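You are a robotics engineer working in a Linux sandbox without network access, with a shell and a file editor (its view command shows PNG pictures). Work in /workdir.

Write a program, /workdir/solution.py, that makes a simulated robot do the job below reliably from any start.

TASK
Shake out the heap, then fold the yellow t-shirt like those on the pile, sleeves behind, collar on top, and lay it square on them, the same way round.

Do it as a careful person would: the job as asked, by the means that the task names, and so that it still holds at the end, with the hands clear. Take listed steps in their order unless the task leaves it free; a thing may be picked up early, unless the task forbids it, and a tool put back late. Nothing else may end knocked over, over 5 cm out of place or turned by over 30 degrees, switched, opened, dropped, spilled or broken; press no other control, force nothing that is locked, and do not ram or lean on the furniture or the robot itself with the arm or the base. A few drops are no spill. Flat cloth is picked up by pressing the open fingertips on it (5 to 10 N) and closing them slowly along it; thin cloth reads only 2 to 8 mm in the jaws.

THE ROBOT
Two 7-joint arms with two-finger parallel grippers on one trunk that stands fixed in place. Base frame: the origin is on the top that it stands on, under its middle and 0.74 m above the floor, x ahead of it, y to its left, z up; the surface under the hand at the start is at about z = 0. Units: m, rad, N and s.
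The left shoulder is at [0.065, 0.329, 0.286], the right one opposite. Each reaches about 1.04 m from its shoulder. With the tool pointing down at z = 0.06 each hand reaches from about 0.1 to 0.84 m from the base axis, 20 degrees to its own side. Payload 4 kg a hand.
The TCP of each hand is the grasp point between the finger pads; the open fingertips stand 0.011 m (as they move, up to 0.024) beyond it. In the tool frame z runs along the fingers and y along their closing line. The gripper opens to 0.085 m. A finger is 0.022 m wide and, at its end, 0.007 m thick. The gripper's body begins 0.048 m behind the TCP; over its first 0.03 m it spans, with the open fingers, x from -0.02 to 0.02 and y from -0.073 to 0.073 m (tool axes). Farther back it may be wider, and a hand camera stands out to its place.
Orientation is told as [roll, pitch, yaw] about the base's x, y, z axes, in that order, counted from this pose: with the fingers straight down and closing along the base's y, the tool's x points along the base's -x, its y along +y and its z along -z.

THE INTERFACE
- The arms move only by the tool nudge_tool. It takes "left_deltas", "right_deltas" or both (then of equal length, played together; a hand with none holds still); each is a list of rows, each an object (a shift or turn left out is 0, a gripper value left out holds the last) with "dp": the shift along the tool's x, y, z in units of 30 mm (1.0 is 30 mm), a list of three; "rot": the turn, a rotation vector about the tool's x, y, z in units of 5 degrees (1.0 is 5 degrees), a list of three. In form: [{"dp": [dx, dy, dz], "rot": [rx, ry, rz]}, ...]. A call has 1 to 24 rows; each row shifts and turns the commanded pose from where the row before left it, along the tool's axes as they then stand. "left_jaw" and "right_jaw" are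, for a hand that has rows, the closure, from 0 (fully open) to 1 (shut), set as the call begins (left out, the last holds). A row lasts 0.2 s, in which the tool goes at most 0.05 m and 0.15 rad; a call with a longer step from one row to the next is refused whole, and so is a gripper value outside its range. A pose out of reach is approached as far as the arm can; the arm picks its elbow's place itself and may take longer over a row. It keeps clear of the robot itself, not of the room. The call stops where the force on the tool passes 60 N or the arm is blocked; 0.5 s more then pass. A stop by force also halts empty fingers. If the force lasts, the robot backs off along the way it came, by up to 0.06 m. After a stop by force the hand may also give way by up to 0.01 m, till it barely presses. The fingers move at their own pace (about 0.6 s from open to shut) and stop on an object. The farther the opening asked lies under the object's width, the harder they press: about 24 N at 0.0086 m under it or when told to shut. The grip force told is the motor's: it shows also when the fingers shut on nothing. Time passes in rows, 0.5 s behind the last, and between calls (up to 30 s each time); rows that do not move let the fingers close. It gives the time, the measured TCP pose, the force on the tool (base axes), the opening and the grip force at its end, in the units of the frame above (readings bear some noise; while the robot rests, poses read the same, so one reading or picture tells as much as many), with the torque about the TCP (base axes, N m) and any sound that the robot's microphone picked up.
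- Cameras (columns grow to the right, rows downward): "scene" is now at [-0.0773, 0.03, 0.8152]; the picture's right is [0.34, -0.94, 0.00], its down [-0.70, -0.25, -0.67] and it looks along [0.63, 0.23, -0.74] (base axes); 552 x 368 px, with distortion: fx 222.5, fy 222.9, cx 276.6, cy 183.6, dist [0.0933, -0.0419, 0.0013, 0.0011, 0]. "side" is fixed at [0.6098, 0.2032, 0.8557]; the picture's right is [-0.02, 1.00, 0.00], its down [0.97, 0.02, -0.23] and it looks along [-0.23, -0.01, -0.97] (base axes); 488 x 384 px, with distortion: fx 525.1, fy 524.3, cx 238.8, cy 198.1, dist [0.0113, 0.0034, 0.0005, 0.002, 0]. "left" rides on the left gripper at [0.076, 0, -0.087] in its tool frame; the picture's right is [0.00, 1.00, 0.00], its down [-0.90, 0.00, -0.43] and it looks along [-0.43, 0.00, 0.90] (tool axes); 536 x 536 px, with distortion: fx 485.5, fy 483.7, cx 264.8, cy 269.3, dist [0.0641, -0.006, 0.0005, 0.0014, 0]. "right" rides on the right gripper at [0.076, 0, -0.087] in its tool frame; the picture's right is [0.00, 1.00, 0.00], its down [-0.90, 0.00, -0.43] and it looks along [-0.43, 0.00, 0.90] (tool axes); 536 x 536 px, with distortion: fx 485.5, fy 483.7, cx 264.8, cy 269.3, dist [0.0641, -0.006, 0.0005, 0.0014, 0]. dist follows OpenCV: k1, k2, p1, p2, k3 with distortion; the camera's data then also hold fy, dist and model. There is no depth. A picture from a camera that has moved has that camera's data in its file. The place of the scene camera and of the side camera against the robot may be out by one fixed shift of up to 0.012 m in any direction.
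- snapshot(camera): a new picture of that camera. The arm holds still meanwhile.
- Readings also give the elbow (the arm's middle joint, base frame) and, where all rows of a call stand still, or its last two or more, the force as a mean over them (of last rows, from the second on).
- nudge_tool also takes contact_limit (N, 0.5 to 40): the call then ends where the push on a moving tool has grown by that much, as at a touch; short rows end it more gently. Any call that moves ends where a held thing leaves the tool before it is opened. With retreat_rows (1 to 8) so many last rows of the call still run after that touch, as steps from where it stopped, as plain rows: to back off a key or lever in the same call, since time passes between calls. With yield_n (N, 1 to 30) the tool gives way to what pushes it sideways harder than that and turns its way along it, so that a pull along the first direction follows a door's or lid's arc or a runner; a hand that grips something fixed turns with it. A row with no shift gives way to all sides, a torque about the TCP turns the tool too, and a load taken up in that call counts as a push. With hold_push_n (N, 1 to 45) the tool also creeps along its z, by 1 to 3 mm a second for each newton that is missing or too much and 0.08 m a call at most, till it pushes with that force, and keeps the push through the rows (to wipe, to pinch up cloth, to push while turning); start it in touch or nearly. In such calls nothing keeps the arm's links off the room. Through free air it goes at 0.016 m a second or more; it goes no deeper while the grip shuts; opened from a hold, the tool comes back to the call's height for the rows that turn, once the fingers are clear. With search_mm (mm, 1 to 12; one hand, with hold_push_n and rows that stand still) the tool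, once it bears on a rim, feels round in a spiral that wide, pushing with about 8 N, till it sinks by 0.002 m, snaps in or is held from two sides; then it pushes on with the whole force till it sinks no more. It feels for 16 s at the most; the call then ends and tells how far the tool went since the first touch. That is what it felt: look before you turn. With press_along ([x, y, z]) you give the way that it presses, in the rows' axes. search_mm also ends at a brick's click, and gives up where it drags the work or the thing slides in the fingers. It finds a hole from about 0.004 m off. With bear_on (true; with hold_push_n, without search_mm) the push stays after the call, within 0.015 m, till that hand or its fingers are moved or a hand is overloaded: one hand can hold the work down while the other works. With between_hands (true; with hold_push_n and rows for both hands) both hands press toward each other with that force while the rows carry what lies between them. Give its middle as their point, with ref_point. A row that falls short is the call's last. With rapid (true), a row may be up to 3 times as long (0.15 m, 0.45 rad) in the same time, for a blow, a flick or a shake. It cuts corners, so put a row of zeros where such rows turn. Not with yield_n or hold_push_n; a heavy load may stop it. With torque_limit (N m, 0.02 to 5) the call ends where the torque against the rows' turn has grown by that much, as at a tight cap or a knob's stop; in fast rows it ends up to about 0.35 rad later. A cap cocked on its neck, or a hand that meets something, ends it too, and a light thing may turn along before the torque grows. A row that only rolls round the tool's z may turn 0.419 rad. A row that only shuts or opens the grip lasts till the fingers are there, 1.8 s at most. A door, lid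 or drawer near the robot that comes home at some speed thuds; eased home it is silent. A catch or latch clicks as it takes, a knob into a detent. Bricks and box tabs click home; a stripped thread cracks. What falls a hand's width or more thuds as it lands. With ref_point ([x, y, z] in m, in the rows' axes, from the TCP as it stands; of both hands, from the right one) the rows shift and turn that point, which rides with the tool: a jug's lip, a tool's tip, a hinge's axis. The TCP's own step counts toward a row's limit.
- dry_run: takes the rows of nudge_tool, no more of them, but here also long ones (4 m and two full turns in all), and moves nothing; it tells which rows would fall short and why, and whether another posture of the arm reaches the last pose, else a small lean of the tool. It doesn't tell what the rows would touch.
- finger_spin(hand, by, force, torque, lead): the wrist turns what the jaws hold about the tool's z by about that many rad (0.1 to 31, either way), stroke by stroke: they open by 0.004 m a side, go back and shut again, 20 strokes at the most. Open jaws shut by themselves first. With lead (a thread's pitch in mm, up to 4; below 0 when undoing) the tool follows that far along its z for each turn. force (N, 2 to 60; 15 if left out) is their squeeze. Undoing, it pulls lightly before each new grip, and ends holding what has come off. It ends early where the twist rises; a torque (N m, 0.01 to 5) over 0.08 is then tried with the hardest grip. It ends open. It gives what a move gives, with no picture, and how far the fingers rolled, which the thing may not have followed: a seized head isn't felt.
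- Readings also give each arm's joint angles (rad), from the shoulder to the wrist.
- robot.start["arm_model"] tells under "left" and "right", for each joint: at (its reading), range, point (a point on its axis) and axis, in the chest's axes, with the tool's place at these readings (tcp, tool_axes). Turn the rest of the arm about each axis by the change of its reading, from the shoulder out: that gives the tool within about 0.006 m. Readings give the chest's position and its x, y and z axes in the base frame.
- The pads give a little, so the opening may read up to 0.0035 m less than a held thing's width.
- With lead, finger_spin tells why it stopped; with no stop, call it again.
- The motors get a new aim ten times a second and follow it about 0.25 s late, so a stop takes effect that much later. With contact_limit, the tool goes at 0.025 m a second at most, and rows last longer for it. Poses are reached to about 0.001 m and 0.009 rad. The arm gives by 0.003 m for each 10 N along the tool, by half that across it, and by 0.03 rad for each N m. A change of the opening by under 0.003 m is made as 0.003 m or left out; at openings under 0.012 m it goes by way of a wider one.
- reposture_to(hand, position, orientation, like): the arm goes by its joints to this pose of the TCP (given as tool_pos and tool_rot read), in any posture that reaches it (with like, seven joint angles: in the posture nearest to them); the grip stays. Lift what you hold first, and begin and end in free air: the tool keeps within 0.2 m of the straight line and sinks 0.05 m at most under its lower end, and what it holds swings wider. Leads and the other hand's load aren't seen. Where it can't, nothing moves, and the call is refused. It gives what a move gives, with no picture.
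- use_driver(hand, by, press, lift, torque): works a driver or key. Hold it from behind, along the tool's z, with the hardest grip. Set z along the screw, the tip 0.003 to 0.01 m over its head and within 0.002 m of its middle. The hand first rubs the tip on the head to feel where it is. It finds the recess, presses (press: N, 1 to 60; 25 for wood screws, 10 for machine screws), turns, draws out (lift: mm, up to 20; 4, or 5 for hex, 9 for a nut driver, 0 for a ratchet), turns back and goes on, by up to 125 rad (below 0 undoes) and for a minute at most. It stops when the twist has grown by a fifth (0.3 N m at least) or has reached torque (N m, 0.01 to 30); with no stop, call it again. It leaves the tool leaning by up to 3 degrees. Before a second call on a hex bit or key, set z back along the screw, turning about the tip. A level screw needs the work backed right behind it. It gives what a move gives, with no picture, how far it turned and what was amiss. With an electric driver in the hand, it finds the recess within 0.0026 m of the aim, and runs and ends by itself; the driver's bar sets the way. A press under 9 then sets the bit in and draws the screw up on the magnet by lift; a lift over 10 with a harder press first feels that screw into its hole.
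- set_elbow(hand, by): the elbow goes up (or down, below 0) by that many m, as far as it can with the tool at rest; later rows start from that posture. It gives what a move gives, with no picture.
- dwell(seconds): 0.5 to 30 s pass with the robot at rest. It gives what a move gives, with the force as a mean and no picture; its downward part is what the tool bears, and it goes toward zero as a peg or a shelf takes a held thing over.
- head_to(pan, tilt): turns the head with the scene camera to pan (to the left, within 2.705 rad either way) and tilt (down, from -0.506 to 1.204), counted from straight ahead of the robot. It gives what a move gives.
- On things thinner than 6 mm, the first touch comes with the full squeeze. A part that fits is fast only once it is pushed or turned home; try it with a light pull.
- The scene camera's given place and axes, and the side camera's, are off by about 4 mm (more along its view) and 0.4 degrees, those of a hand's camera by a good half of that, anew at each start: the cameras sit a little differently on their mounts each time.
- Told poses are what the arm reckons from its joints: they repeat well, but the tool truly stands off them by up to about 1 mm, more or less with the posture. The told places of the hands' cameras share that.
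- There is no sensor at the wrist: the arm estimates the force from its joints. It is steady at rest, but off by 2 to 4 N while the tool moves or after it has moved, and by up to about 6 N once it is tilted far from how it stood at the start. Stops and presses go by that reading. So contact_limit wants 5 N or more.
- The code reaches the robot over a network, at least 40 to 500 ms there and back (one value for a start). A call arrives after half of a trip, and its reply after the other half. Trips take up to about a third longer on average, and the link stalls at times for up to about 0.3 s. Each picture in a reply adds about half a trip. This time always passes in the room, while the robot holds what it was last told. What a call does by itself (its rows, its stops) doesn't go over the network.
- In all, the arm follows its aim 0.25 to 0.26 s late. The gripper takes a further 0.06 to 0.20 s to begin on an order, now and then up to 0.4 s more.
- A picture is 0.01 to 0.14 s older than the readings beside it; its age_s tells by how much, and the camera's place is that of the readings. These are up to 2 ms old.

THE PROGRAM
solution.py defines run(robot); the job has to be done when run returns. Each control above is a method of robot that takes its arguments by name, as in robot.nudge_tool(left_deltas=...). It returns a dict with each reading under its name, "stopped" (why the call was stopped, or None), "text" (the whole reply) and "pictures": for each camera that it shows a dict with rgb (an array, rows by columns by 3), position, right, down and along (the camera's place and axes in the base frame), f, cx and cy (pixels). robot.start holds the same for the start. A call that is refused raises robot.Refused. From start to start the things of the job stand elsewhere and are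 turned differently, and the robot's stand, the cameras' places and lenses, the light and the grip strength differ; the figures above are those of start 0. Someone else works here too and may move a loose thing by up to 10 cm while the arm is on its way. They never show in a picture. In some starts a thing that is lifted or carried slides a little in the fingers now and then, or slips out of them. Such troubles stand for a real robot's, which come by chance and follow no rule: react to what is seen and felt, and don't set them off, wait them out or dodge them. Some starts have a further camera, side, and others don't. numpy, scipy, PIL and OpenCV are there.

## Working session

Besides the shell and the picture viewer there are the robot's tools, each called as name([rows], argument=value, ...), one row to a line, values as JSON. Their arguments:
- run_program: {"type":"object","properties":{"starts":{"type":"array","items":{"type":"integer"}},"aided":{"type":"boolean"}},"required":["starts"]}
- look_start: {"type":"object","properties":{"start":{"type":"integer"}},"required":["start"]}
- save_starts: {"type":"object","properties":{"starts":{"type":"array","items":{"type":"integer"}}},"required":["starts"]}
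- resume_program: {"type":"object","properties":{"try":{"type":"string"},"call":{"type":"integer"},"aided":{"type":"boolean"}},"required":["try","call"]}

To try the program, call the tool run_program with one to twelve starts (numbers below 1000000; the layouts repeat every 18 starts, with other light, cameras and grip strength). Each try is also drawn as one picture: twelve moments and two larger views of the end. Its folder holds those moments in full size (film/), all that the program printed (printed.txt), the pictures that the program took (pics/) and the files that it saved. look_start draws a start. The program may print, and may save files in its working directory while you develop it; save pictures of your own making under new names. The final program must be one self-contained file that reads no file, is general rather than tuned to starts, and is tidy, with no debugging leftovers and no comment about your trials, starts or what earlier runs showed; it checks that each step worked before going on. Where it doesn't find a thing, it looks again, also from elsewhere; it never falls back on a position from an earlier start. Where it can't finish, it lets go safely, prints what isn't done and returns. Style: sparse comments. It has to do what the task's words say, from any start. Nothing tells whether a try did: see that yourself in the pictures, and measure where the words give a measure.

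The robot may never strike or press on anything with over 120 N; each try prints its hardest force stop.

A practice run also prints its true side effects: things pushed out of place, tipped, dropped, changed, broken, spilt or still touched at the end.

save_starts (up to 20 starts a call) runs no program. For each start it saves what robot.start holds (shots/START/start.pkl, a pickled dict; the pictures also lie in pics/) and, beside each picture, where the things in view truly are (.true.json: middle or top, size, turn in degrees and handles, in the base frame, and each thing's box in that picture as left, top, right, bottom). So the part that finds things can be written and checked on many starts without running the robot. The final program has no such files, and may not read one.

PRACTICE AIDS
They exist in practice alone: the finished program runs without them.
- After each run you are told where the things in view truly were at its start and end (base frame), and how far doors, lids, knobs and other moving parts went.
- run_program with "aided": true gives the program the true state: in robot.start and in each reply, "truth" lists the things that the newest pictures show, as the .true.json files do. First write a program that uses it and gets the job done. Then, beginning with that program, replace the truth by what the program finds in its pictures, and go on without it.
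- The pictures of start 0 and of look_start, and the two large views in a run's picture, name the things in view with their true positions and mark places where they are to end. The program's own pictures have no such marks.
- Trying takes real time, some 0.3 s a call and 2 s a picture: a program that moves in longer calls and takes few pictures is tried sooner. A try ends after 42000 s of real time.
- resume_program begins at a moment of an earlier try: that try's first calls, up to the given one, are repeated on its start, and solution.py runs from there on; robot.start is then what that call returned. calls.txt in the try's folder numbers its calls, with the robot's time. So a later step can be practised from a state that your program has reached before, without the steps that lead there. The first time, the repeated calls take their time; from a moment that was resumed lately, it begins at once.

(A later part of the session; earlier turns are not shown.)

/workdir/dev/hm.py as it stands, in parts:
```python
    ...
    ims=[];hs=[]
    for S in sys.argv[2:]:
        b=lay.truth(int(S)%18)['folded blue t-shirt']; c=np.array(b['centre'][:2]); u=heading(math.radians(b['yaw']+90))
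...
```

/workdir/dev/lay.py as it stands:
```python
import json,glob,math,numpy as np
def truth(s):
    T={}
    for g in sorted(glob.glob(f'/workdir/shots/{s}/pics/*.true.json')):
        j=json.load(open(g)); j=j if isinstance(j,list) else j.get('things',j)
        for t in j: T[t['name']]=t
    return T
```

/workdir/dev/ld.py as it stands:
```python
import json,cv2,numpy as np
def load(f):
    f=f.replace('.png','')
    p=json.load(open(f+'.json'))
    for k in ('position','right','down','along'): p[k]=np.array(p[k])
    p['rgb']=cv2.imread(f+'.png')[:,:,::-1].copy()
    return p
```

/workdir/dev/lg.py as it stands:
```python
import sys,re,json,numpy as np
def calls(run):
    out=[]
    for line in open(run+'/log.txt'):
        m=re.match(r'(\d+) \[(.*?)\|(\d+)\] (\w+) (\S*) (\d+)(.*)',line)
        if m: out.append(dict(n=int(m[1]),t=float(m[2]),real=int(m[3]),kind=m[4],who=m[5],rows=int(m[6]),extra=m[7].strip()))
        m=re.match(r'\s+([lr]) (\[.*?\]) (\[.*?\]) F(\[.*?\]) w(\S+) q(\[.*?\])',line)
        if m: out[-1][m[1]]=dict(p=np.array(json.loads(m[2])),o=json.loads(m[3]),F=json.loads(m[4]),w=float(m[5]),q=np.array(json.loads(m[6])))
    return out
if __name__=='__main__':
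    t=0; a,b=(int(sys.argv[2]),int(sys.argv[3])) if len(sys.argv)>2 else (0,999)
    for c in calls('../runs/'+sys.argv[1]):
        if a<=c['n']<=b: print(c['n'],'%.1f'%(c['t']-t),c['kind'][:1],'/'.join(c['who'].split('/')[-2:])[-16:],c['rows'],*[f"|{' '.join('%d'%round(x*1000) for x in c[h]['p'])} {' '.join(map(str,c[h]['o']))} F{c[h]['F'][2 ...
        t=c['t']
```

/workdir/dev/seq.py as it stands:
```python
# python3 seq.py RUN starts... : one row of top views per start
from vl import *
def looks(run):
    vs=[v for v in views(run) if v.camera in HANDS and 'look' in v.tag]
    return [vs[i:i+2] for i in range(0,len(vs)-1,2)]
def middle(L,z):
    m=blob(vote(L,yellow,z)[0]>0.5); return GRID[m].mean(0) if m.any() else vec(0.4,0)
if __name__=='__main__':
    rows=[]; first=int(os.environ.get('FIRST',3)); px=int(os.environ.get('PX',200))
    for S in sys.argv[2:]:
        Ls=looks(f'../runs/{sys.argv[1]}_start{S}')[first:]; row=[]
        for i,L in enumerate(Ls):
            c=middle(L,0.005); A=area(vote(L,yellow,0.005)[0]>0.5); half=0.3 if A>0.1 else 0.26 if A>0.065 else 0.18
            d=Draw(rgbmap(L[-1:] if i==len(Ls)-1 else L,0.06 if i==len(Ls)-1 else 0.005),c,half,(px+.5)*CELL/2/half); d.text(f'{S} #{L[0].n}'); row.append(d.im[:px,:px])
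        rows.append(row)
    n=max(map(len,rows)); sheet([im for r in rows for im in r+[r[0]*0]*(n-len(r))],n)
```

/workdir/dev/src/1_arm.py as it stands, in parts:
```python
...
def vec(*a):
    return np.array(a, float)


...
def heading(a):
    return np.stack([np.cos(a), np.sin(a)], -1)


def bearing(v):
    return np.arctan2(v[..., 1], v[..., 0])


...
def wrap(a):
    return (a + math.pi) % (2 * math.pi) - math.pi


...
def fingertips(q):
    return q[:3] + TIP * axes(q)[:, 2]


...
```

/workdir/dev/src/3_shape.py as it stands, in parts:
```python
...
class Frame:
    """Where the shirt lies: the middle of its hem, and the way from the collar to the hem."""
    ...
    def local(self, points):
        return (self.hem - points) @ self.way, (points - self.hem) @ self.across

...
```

View /workdir/dev/v/a.png

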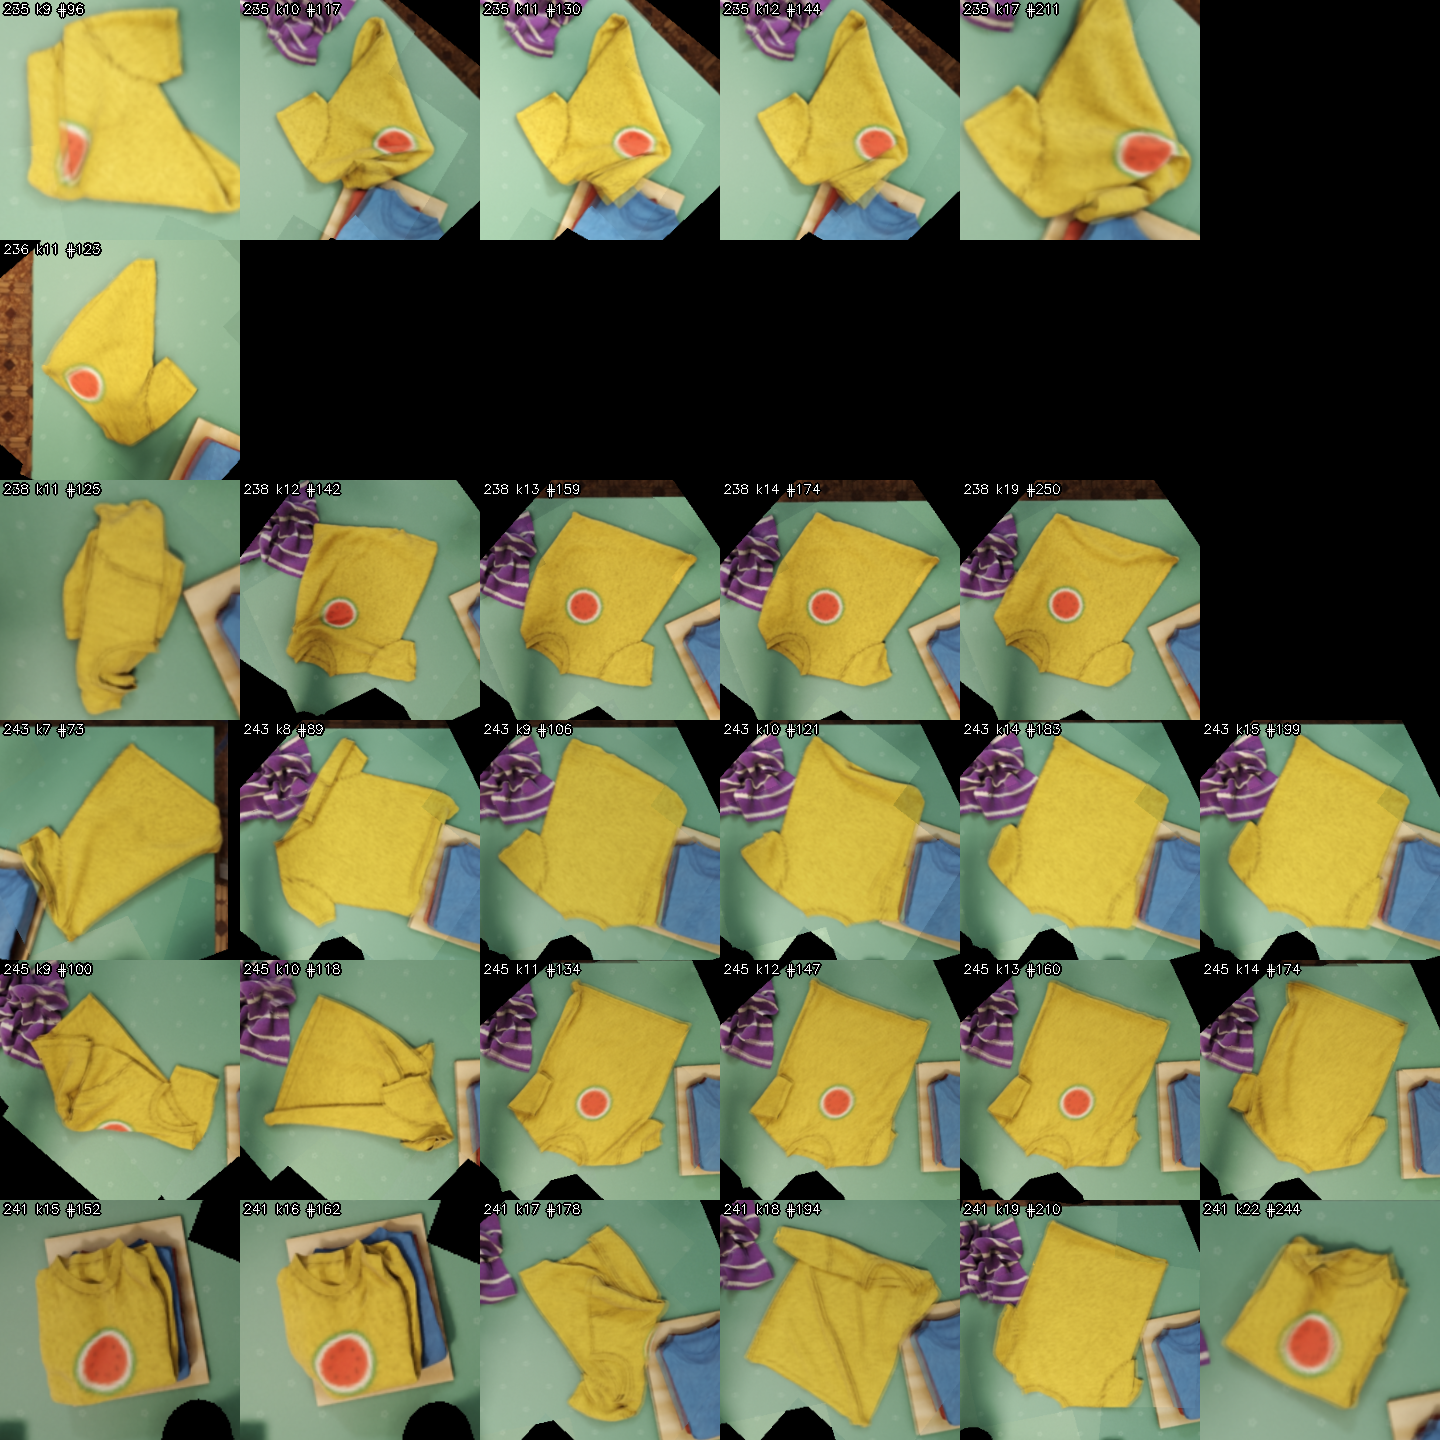

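```bash
cd /workdir/dev; cat > t8.py <<'EOF'
# packet pinch against the hem line of the strip
from vl import *
from lg import calls
def Q(x): return np.r_[x['p'],np.radians(x['o'])]
for run in sorted(glob.glob(f'../runs/{sys.argv[1]}_start*')):
    C=calls(run); n=0; F=[]; P=[]
    for l in open(run+'/log.txt'):
        m=re.match(r'(\d+) ',l)
        if m: n=int(m[1])
        m=re.match(r'# frame \[(.*?)\] (\S+) sides',l)
        if m: F.append((n,Frame(vec(*map(float,m[1].split())),heading(math.radians(float(m[2]))))))
        m=re.match(r'# packet \[(.*?)\] (\S+) size (\S+) (\S+) fill (\S+)',l)
        if m: P.append((n,vec(*map(float,m[1].split())),heading(math.radians(float(m[2]))),float(m[3])))
    k=[i for i,c in enumerate(C) if 'carry_packet' in c['who'] and c['who'].endswith('pinch') and c['l']['w']<0.02]
    if not k: continue
    c=C[k[0]]; f=[x for x in F if x[0]<c['n']][-1][1]; _,mid,u,L=[x for x in P if x[0]<c['n']][0]
    print(run[-3:],'fold s %3.0f top s %3.0f t %3.0f ang %2.0f'%(f.local(mid-u*L/2)[0]*1e3,f.local(mid+u*L/2)[0]*1e3,f.local(mid)[1]*1e3,math.degrees(wrap(bearing(u)-bearing(f.way)))),*['| s %3.0f t %3.0f w %.1f'%(*(np.array(f.local(fingertips(Q(c[h]))[:2]))*1e3),c[h]['w']*1e3) for h in 'lr'])
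EOF
python3 t8.py 011; python3 t8.py 009
```

```text
236 fold s 197 top s -10 t  -2 ang  1 | s  39 t  68 w 8.0 | s  48 t -65 w 7.2
238 fold s 203 top s -18 t   2 ang -2 | s  52 t  66 w 8.0 | s  38 t -62 w 8.3
241 fold s 202 top s -14 t   3 ang -1 | s  51 t  66 w 7.6 | s  40 t -64 w 6.4
242 fold s 195 top s -12 t   5 ang  1 | s  44 t  70 w 9.1 | s  34 t -59 w 8.7
244 fold s 201 top s -23 t  -3 ang -1 | s  41 t  59 w 6.4 | s  39 t -68 w 7.5
247 fold s 207 top s  -8 t   6 ang  2 | s  55 t  73 w 8.4 | s  50 t -59 w 10.1
249 fold s 194 top s -19 t   4 ang -1 | s  36 t  62 w 8.0 | s  33 t -63 w 7.6
250 fold s 203 top s   6 t   4 ang -3 | s  52 t  67 w 8.8 | s  54 t -64 w 8.8
251 fold s 205 top s -11 t   1 ang  0 | s  50 t  65 w 9.2 | s  47 t -63 w 8.4
216 fold s 199 top s -21 t   0 ang  1 | s  36 t  67 w 7.2 | s  40 t -63 w 7.6
218 fold s 207 top s  -6 t  -1 ang  1 | s  48 t  75 w 6.4 | s  49 t -59 w 8.4
219 fold s 201 top s   0 t  -1 ang -1 | s  48 t  60 w 11.1 | s  50 t -65 w 8.7
221 fold s 195 top s -13 t  -4 ang -1 | s  47 t  70 w 8.0 | s  40 t -69 w 6.0
222 fold s 196 top s -17 t   4 ang -0 | s  36 t  62 w 8.4 | s  47 t -59 w 9.5
225 fold s 190 top s -31 t   4 ang -1 | s  23 t  76 w 4.3 | s  14 t -67 w 3.5
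228 fold s 198 top s   1 t  -3 ang -2 | s  47 t  56 w 10.9 | s  53 t -73 w 6.5
230 fold s 196 top s  -2 t  -2 ang  1 | s  53 t  60 w 8.4 | s  47 t -72 w 8.4
232 fold s 214 top s -13 t  -7 ang  6 | s  43 t  66 w 7.7 | s  25 t -70 w 5.9
```

```bash
cd /workdir/dev; sed -i 's/L=looks(f.\.\.\/runs\/{sys.argv\[1\]}_start{S}.)\[-1\];/L=looks(f"..\/runs\/{sys.argv[1]}_start{S}")[int(k or -1)];/; s/    for S in sys.argv\[2:\]:/    for S in sys.argv[2:]:\n        S,_,k=S.partition(":")/' hm.py; H=1 python3 hm.py 011 242:8 242:9 249:8 249:9 251:8 251:9; python3 lg.py 011_start236 124 137 | cut -c1-260
```

```text
242 edges vs pile (mm, + sticks out): collar -1 fold 4 left 15 right 1 fill 0.87 thick p5/50/95 [-26.  24.  34.]
242 edges vs pile (mm, + sticks out): collar 6 fold 4 left 16 right 1 fill 0.86 thick p5/50/95 [ 2. 19. 31.]
249 edges vs pile (mm, + sticks out): collar -4 fold 7 left 19 right 1 fill 0.89 thick p5/50/95 [ 4. 22. 26.]
249 edges vs pile (mm, + sticks out): collar 2 fold 7 left 19 right 1 fill 0.89 thick p5/50/95 [ 5. 19. 23.]
251 edges vs pile (mm, + sticks out): collar -13 fold 13 left 4 right 19 fill 0.79 thick p5/50/95 [-4. 28. 35.]
251 edges vs pile (mm, + sticks out): collar -14 fold 14 left 10 right 20 fill 0.79 thick p5/50/95 [-17.  24.  31.]
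125 10.5 n pinch/travel 8 |561 364 151 300 0 -5 F-0 w30.4 q0.5 0.8 1.0 1.6 -0.8 1.3 -1.4 |710 176 174 -36 32 -4 F-1 w30.4 q0.8 1.3 -0.1 0.1 0.5 1.4 1.7 right hand out of reach, approached as far as the arm can: row 7 (row 7: joint 4 at its en
126 1.6 n pinch/travel 2 |558 370 128 309 -2 -4 F0 w30.4 q0.5 0.9 1.1 1.6 -0.8 1.3 -1.5 |712 176 170 -34 32 -4 F-0 w30.4 q0.8 1.3 -0.0 0.1 0.5 1.4 1.7 right hand out of reach, approached as far as the arm can: row 1 (row 1: joint 4 at its en
127 1.6 n pinch/travel 2 |556 374 116 314 -2 -4 F-1 w30.4 q0.5 0.9 1.1 1.6 -0.8 1.3 -1.6 |713 177 166 -33 32 -5 F0 w30.4 q0.8 1.4 -0.0 0.0 0.5 1.4 1.8 right hand out of reach, approached as far as the arm can: row 1 (row 1: joint 4 at its en
128 1.4 n pinch/travel 2 |555 376 111 316 -3 -4 F-0 w30.4 q0.5 0.9 1.1 1.6 -0.8 1.3 -1.6 |714 177 161 -32 33 -5 F1 w30.4 q0.8 1.4 -0.0 0.0 0.5 1.4 1.8 right hand out of reach, approached as far as the arm can: row 1 (row 1: joint 4 at its en
129 1.6 n pinch/travel 2 |555 376 108 317 -3 -3 F0 w30.4 q0.5 0.9 1.1 1.6 -0.8 1.3 -1.6 |715 177 158 -31 33 -5 F0 w30.4 q0.8 1.4 -0.0 0.1 0.5 1.4 1.8 right hand out of reach, approached as far as the arm can: row 1 (row 1: joint 4 at its en
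130 5.8 r travel/reposture 0 |380 500 301 203 0 0 F-1 w30.4 q-0.5 0.1 0.0 1.7 0.0 1.3 0.1 |715 177 158 -31 33 -5 F-0 w30.4 q0.8 1.3 -0.0 0.1 0.5 1.4 1.8 
131 5.7 r travel/reposture 0 |380 500 300 203 0 0 F-1 w30.4 q-0.5 0.1 0.0 1.7 0.0 1.3 0.1 |380 -501 300 -203 0 0 F-1 w30.4 q-0.5 0.1 0.0 1.7 -0.0 1.3 0.1 
132 4.8 n pinch/travel 10 |555 376 105 319 -3 -4 F-2 w30.4 q0.2 0.8 0.7 1.6 -0.6 1.1 -1.9 |719 150 120 -26 32 -11 F0 w30.4 q0.8 1.4 -0.5 0.0 1.0 1.4 1.9 right hand out of reach, approached as far as the arm can: row 10 (row 10: joint 4 at its 
133 1.2 n pinch/travel 1 |554 378 106 319 -3 -3 F-2 w30.4 q0.3 0.8 0.7 1.6 -0.6 1.1 -1.9 |720 152 121 -25 32 -10 F0 w30.4 q0.8 1.4 -0.5 0.1 1.0 1.4 1.8 right hand out of reach, approached as far as the arm can: row 1 (row 1: joint 4 at its en
134 1.2 n pinch/travel 1 |554 377 105 319 -3 -3 F-2 w30.4 q0.3 0.8 0.7 1.6 -0.6 1.1 -1.9 |720 154 119 -24 33 -11 F0 w30.4 q0.8 1.4 -0.5 0.1 1.0 1.4 1.9 right hand out of reach, approached as far as the arm can: row 1 (row 1: joint 4 at its en
135 1.3 n pinch/travel 1 |555 377 106 319 -3 -3 F-3 w30.4 q0.3 0.8 0.7 1.6 -0.6 1.1 -1.9 |721 154 119 -24 33 -10 F0 w30.4 q0.8 1.4 -0.5 0.1 1.0 1.4 1.9 right hand out of reach, approached as far as the arm can: row 1 (row 1: joint 4 at its en
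136 1.2 n pinch/travel 1 |554 377 105 319 -3 -4 F-2 w30.4 q0.2 0.8 0.7 1.6 -0.6 1.1 -1.8 |721 156 118 -23 33 -10 F1 w30.4 q0.8 1.4 -0.5 0.0 1.0 1.4 1.9 right hand out of reach, approached as far as the arm can: row 1 (row 1: joint 4 at its en
```

View /workdir/dev/v/a.png

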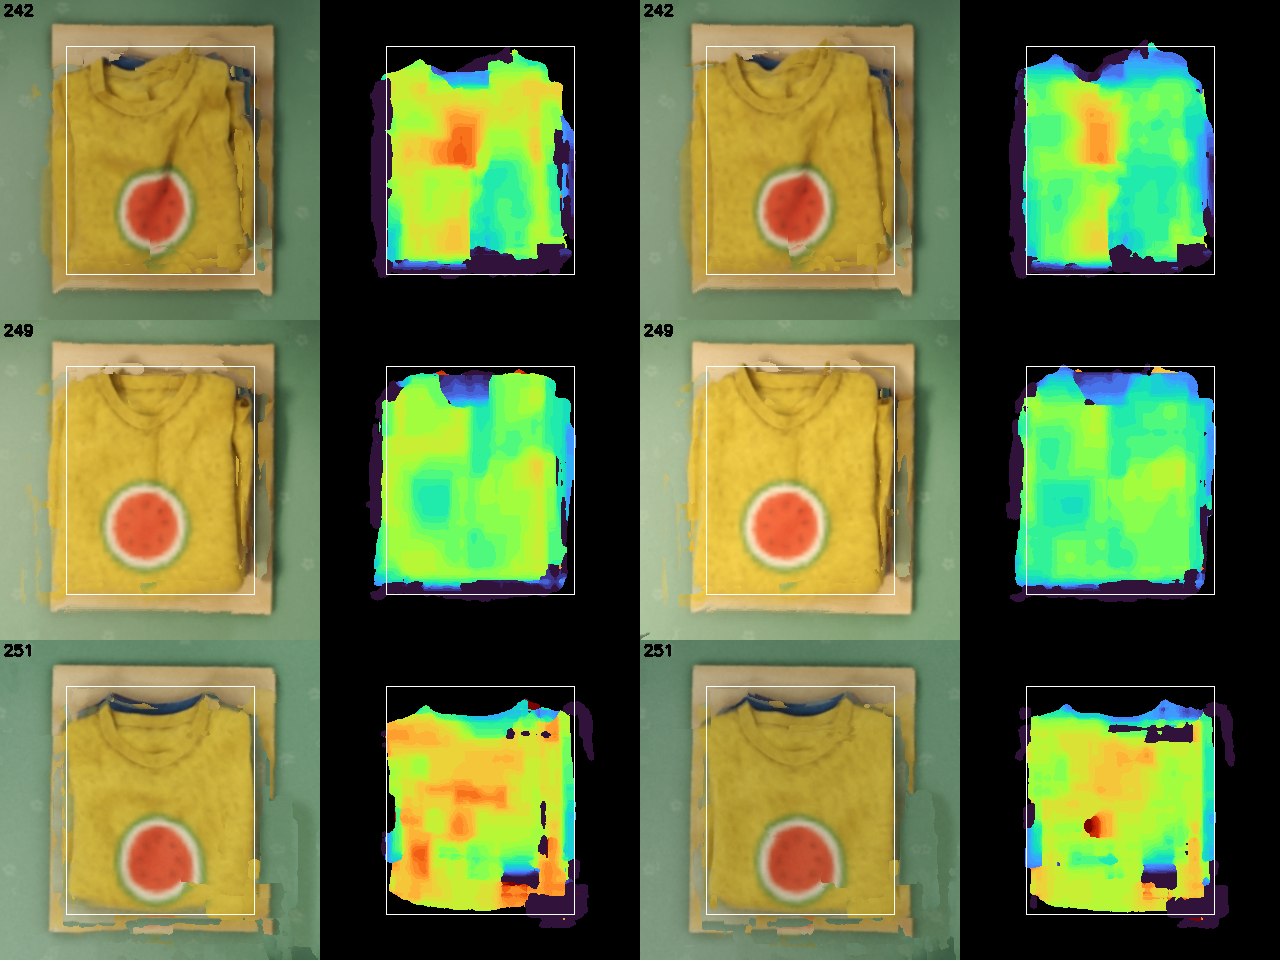

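```bash
cd /workdir/dev; python3 lg.py 011_start241 137 170 | grep -v -E "look|reposture" | sed -E 's/ q[-0-9. ]+//g' | cut -c1-150; python3 lg.py 011_start238 100 116 | grep pinch | sed -E 's/ q[-0-9. ]+//g' | cut -c1-150
```

```text
143 4.5 n pinch/travel 4 |180 -136 223 56 0 0 F-2 w35.2|343 -242 224 -123 0 0 F2 w35.6
146 2.3 n pinch/pinch 5 |181 -135 94 57 0 0 F-0 w35.2|343 -242 96 -123 0 0 F0 w35.6
147 1.6 n pinch/pinch 5 |181 -135 84 57 0 0 F5 w35.2|344 -242 86 -123 0 0 F1 w35.6
148 6.2 n pinch/pinch 4 |181 -135 83 56 0 0 F1 w0.0|343 -242 86 -123 0 0 F2 w5.2
149 2.6 n pinch/let_go 7 |180 -135 158 56 0 0 F-0 w34.8|342 -242 161 -123 0 0 F1 w35.2
154 4.2 n pinch/travel 4 |146 -128 156 60 7 2 F-0 w34.8|351 -240 223 -119 0 0 F1 w34.8
157 2.2 n pinch/pinch 5 |147 -127 33 61 7 2 F10 w35.2|352 -241 95 -119 0 0 F1 w34.8
158 1.7 n pinch/pinch 5 |160 -136 33 61 7 2 F5 w34.8|352 -241 88 -119 0 0 F1 w34.8
159 6.2 n pinch/pinch 4 |160 -136 34 61 7 2 F7 w0.0|352 -240 88 -119 0 0 F2 w6.8
160 2.0 n pinch/let_go 7 |162 -135 108 61 6 2 F-2 w34.8|351 -240 164 -120 0 0 F-0 w34.8
164 5.6 n pinch/travel 5 |322 -126 225 129 0 0 F-1 w35.2|199 -282 226 -192 -25 5 F1 w35.6
167 2.1 n pinch/pinch 5 |322 -126 96 129 0 0 F-1 w35.2|198 -282 98 -192 -25 6 F2 w35.6
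168 1.7 n pinch/pinch 5 |323 -126 83 129 0 0 F4 w35.6|196 -282 94 -192 -25 5 F1 w35.6
169 6.2 n pinch/pinch 4 |322 -127 84 129 0 0 F4 w6.0|196 -282 94 -192 -25 5 F2 w4.4
170 2.8 n lay/lay 7 |334 -127 380 129 0 -7 F-0 w3.2|206 -282 383 -192 -21 0 F-0 w4.0
108 7.0 n pinch/travel 12 |208 -136 218 245 0 0 F-0 w34.8|399 -191 218 -106 0 0 F1 w34.8
112 2.2 n pinch/pinch 5 |209 -136 90 245 0 0 F3 w34.8|399 -191 90 -106 0 0 F2 w34.8
113 1.6 n pinch/pinch 5 |208 -136 85 245 0 0 F4 w34.8|398 -191 87 -106 0 0 F5 w35.2
114 6.2 n pinch/pinch 4 |208 -136 85 245 0 0 F1 w0.9|399 -191 87 -106 0 0 F4 w8.0
```

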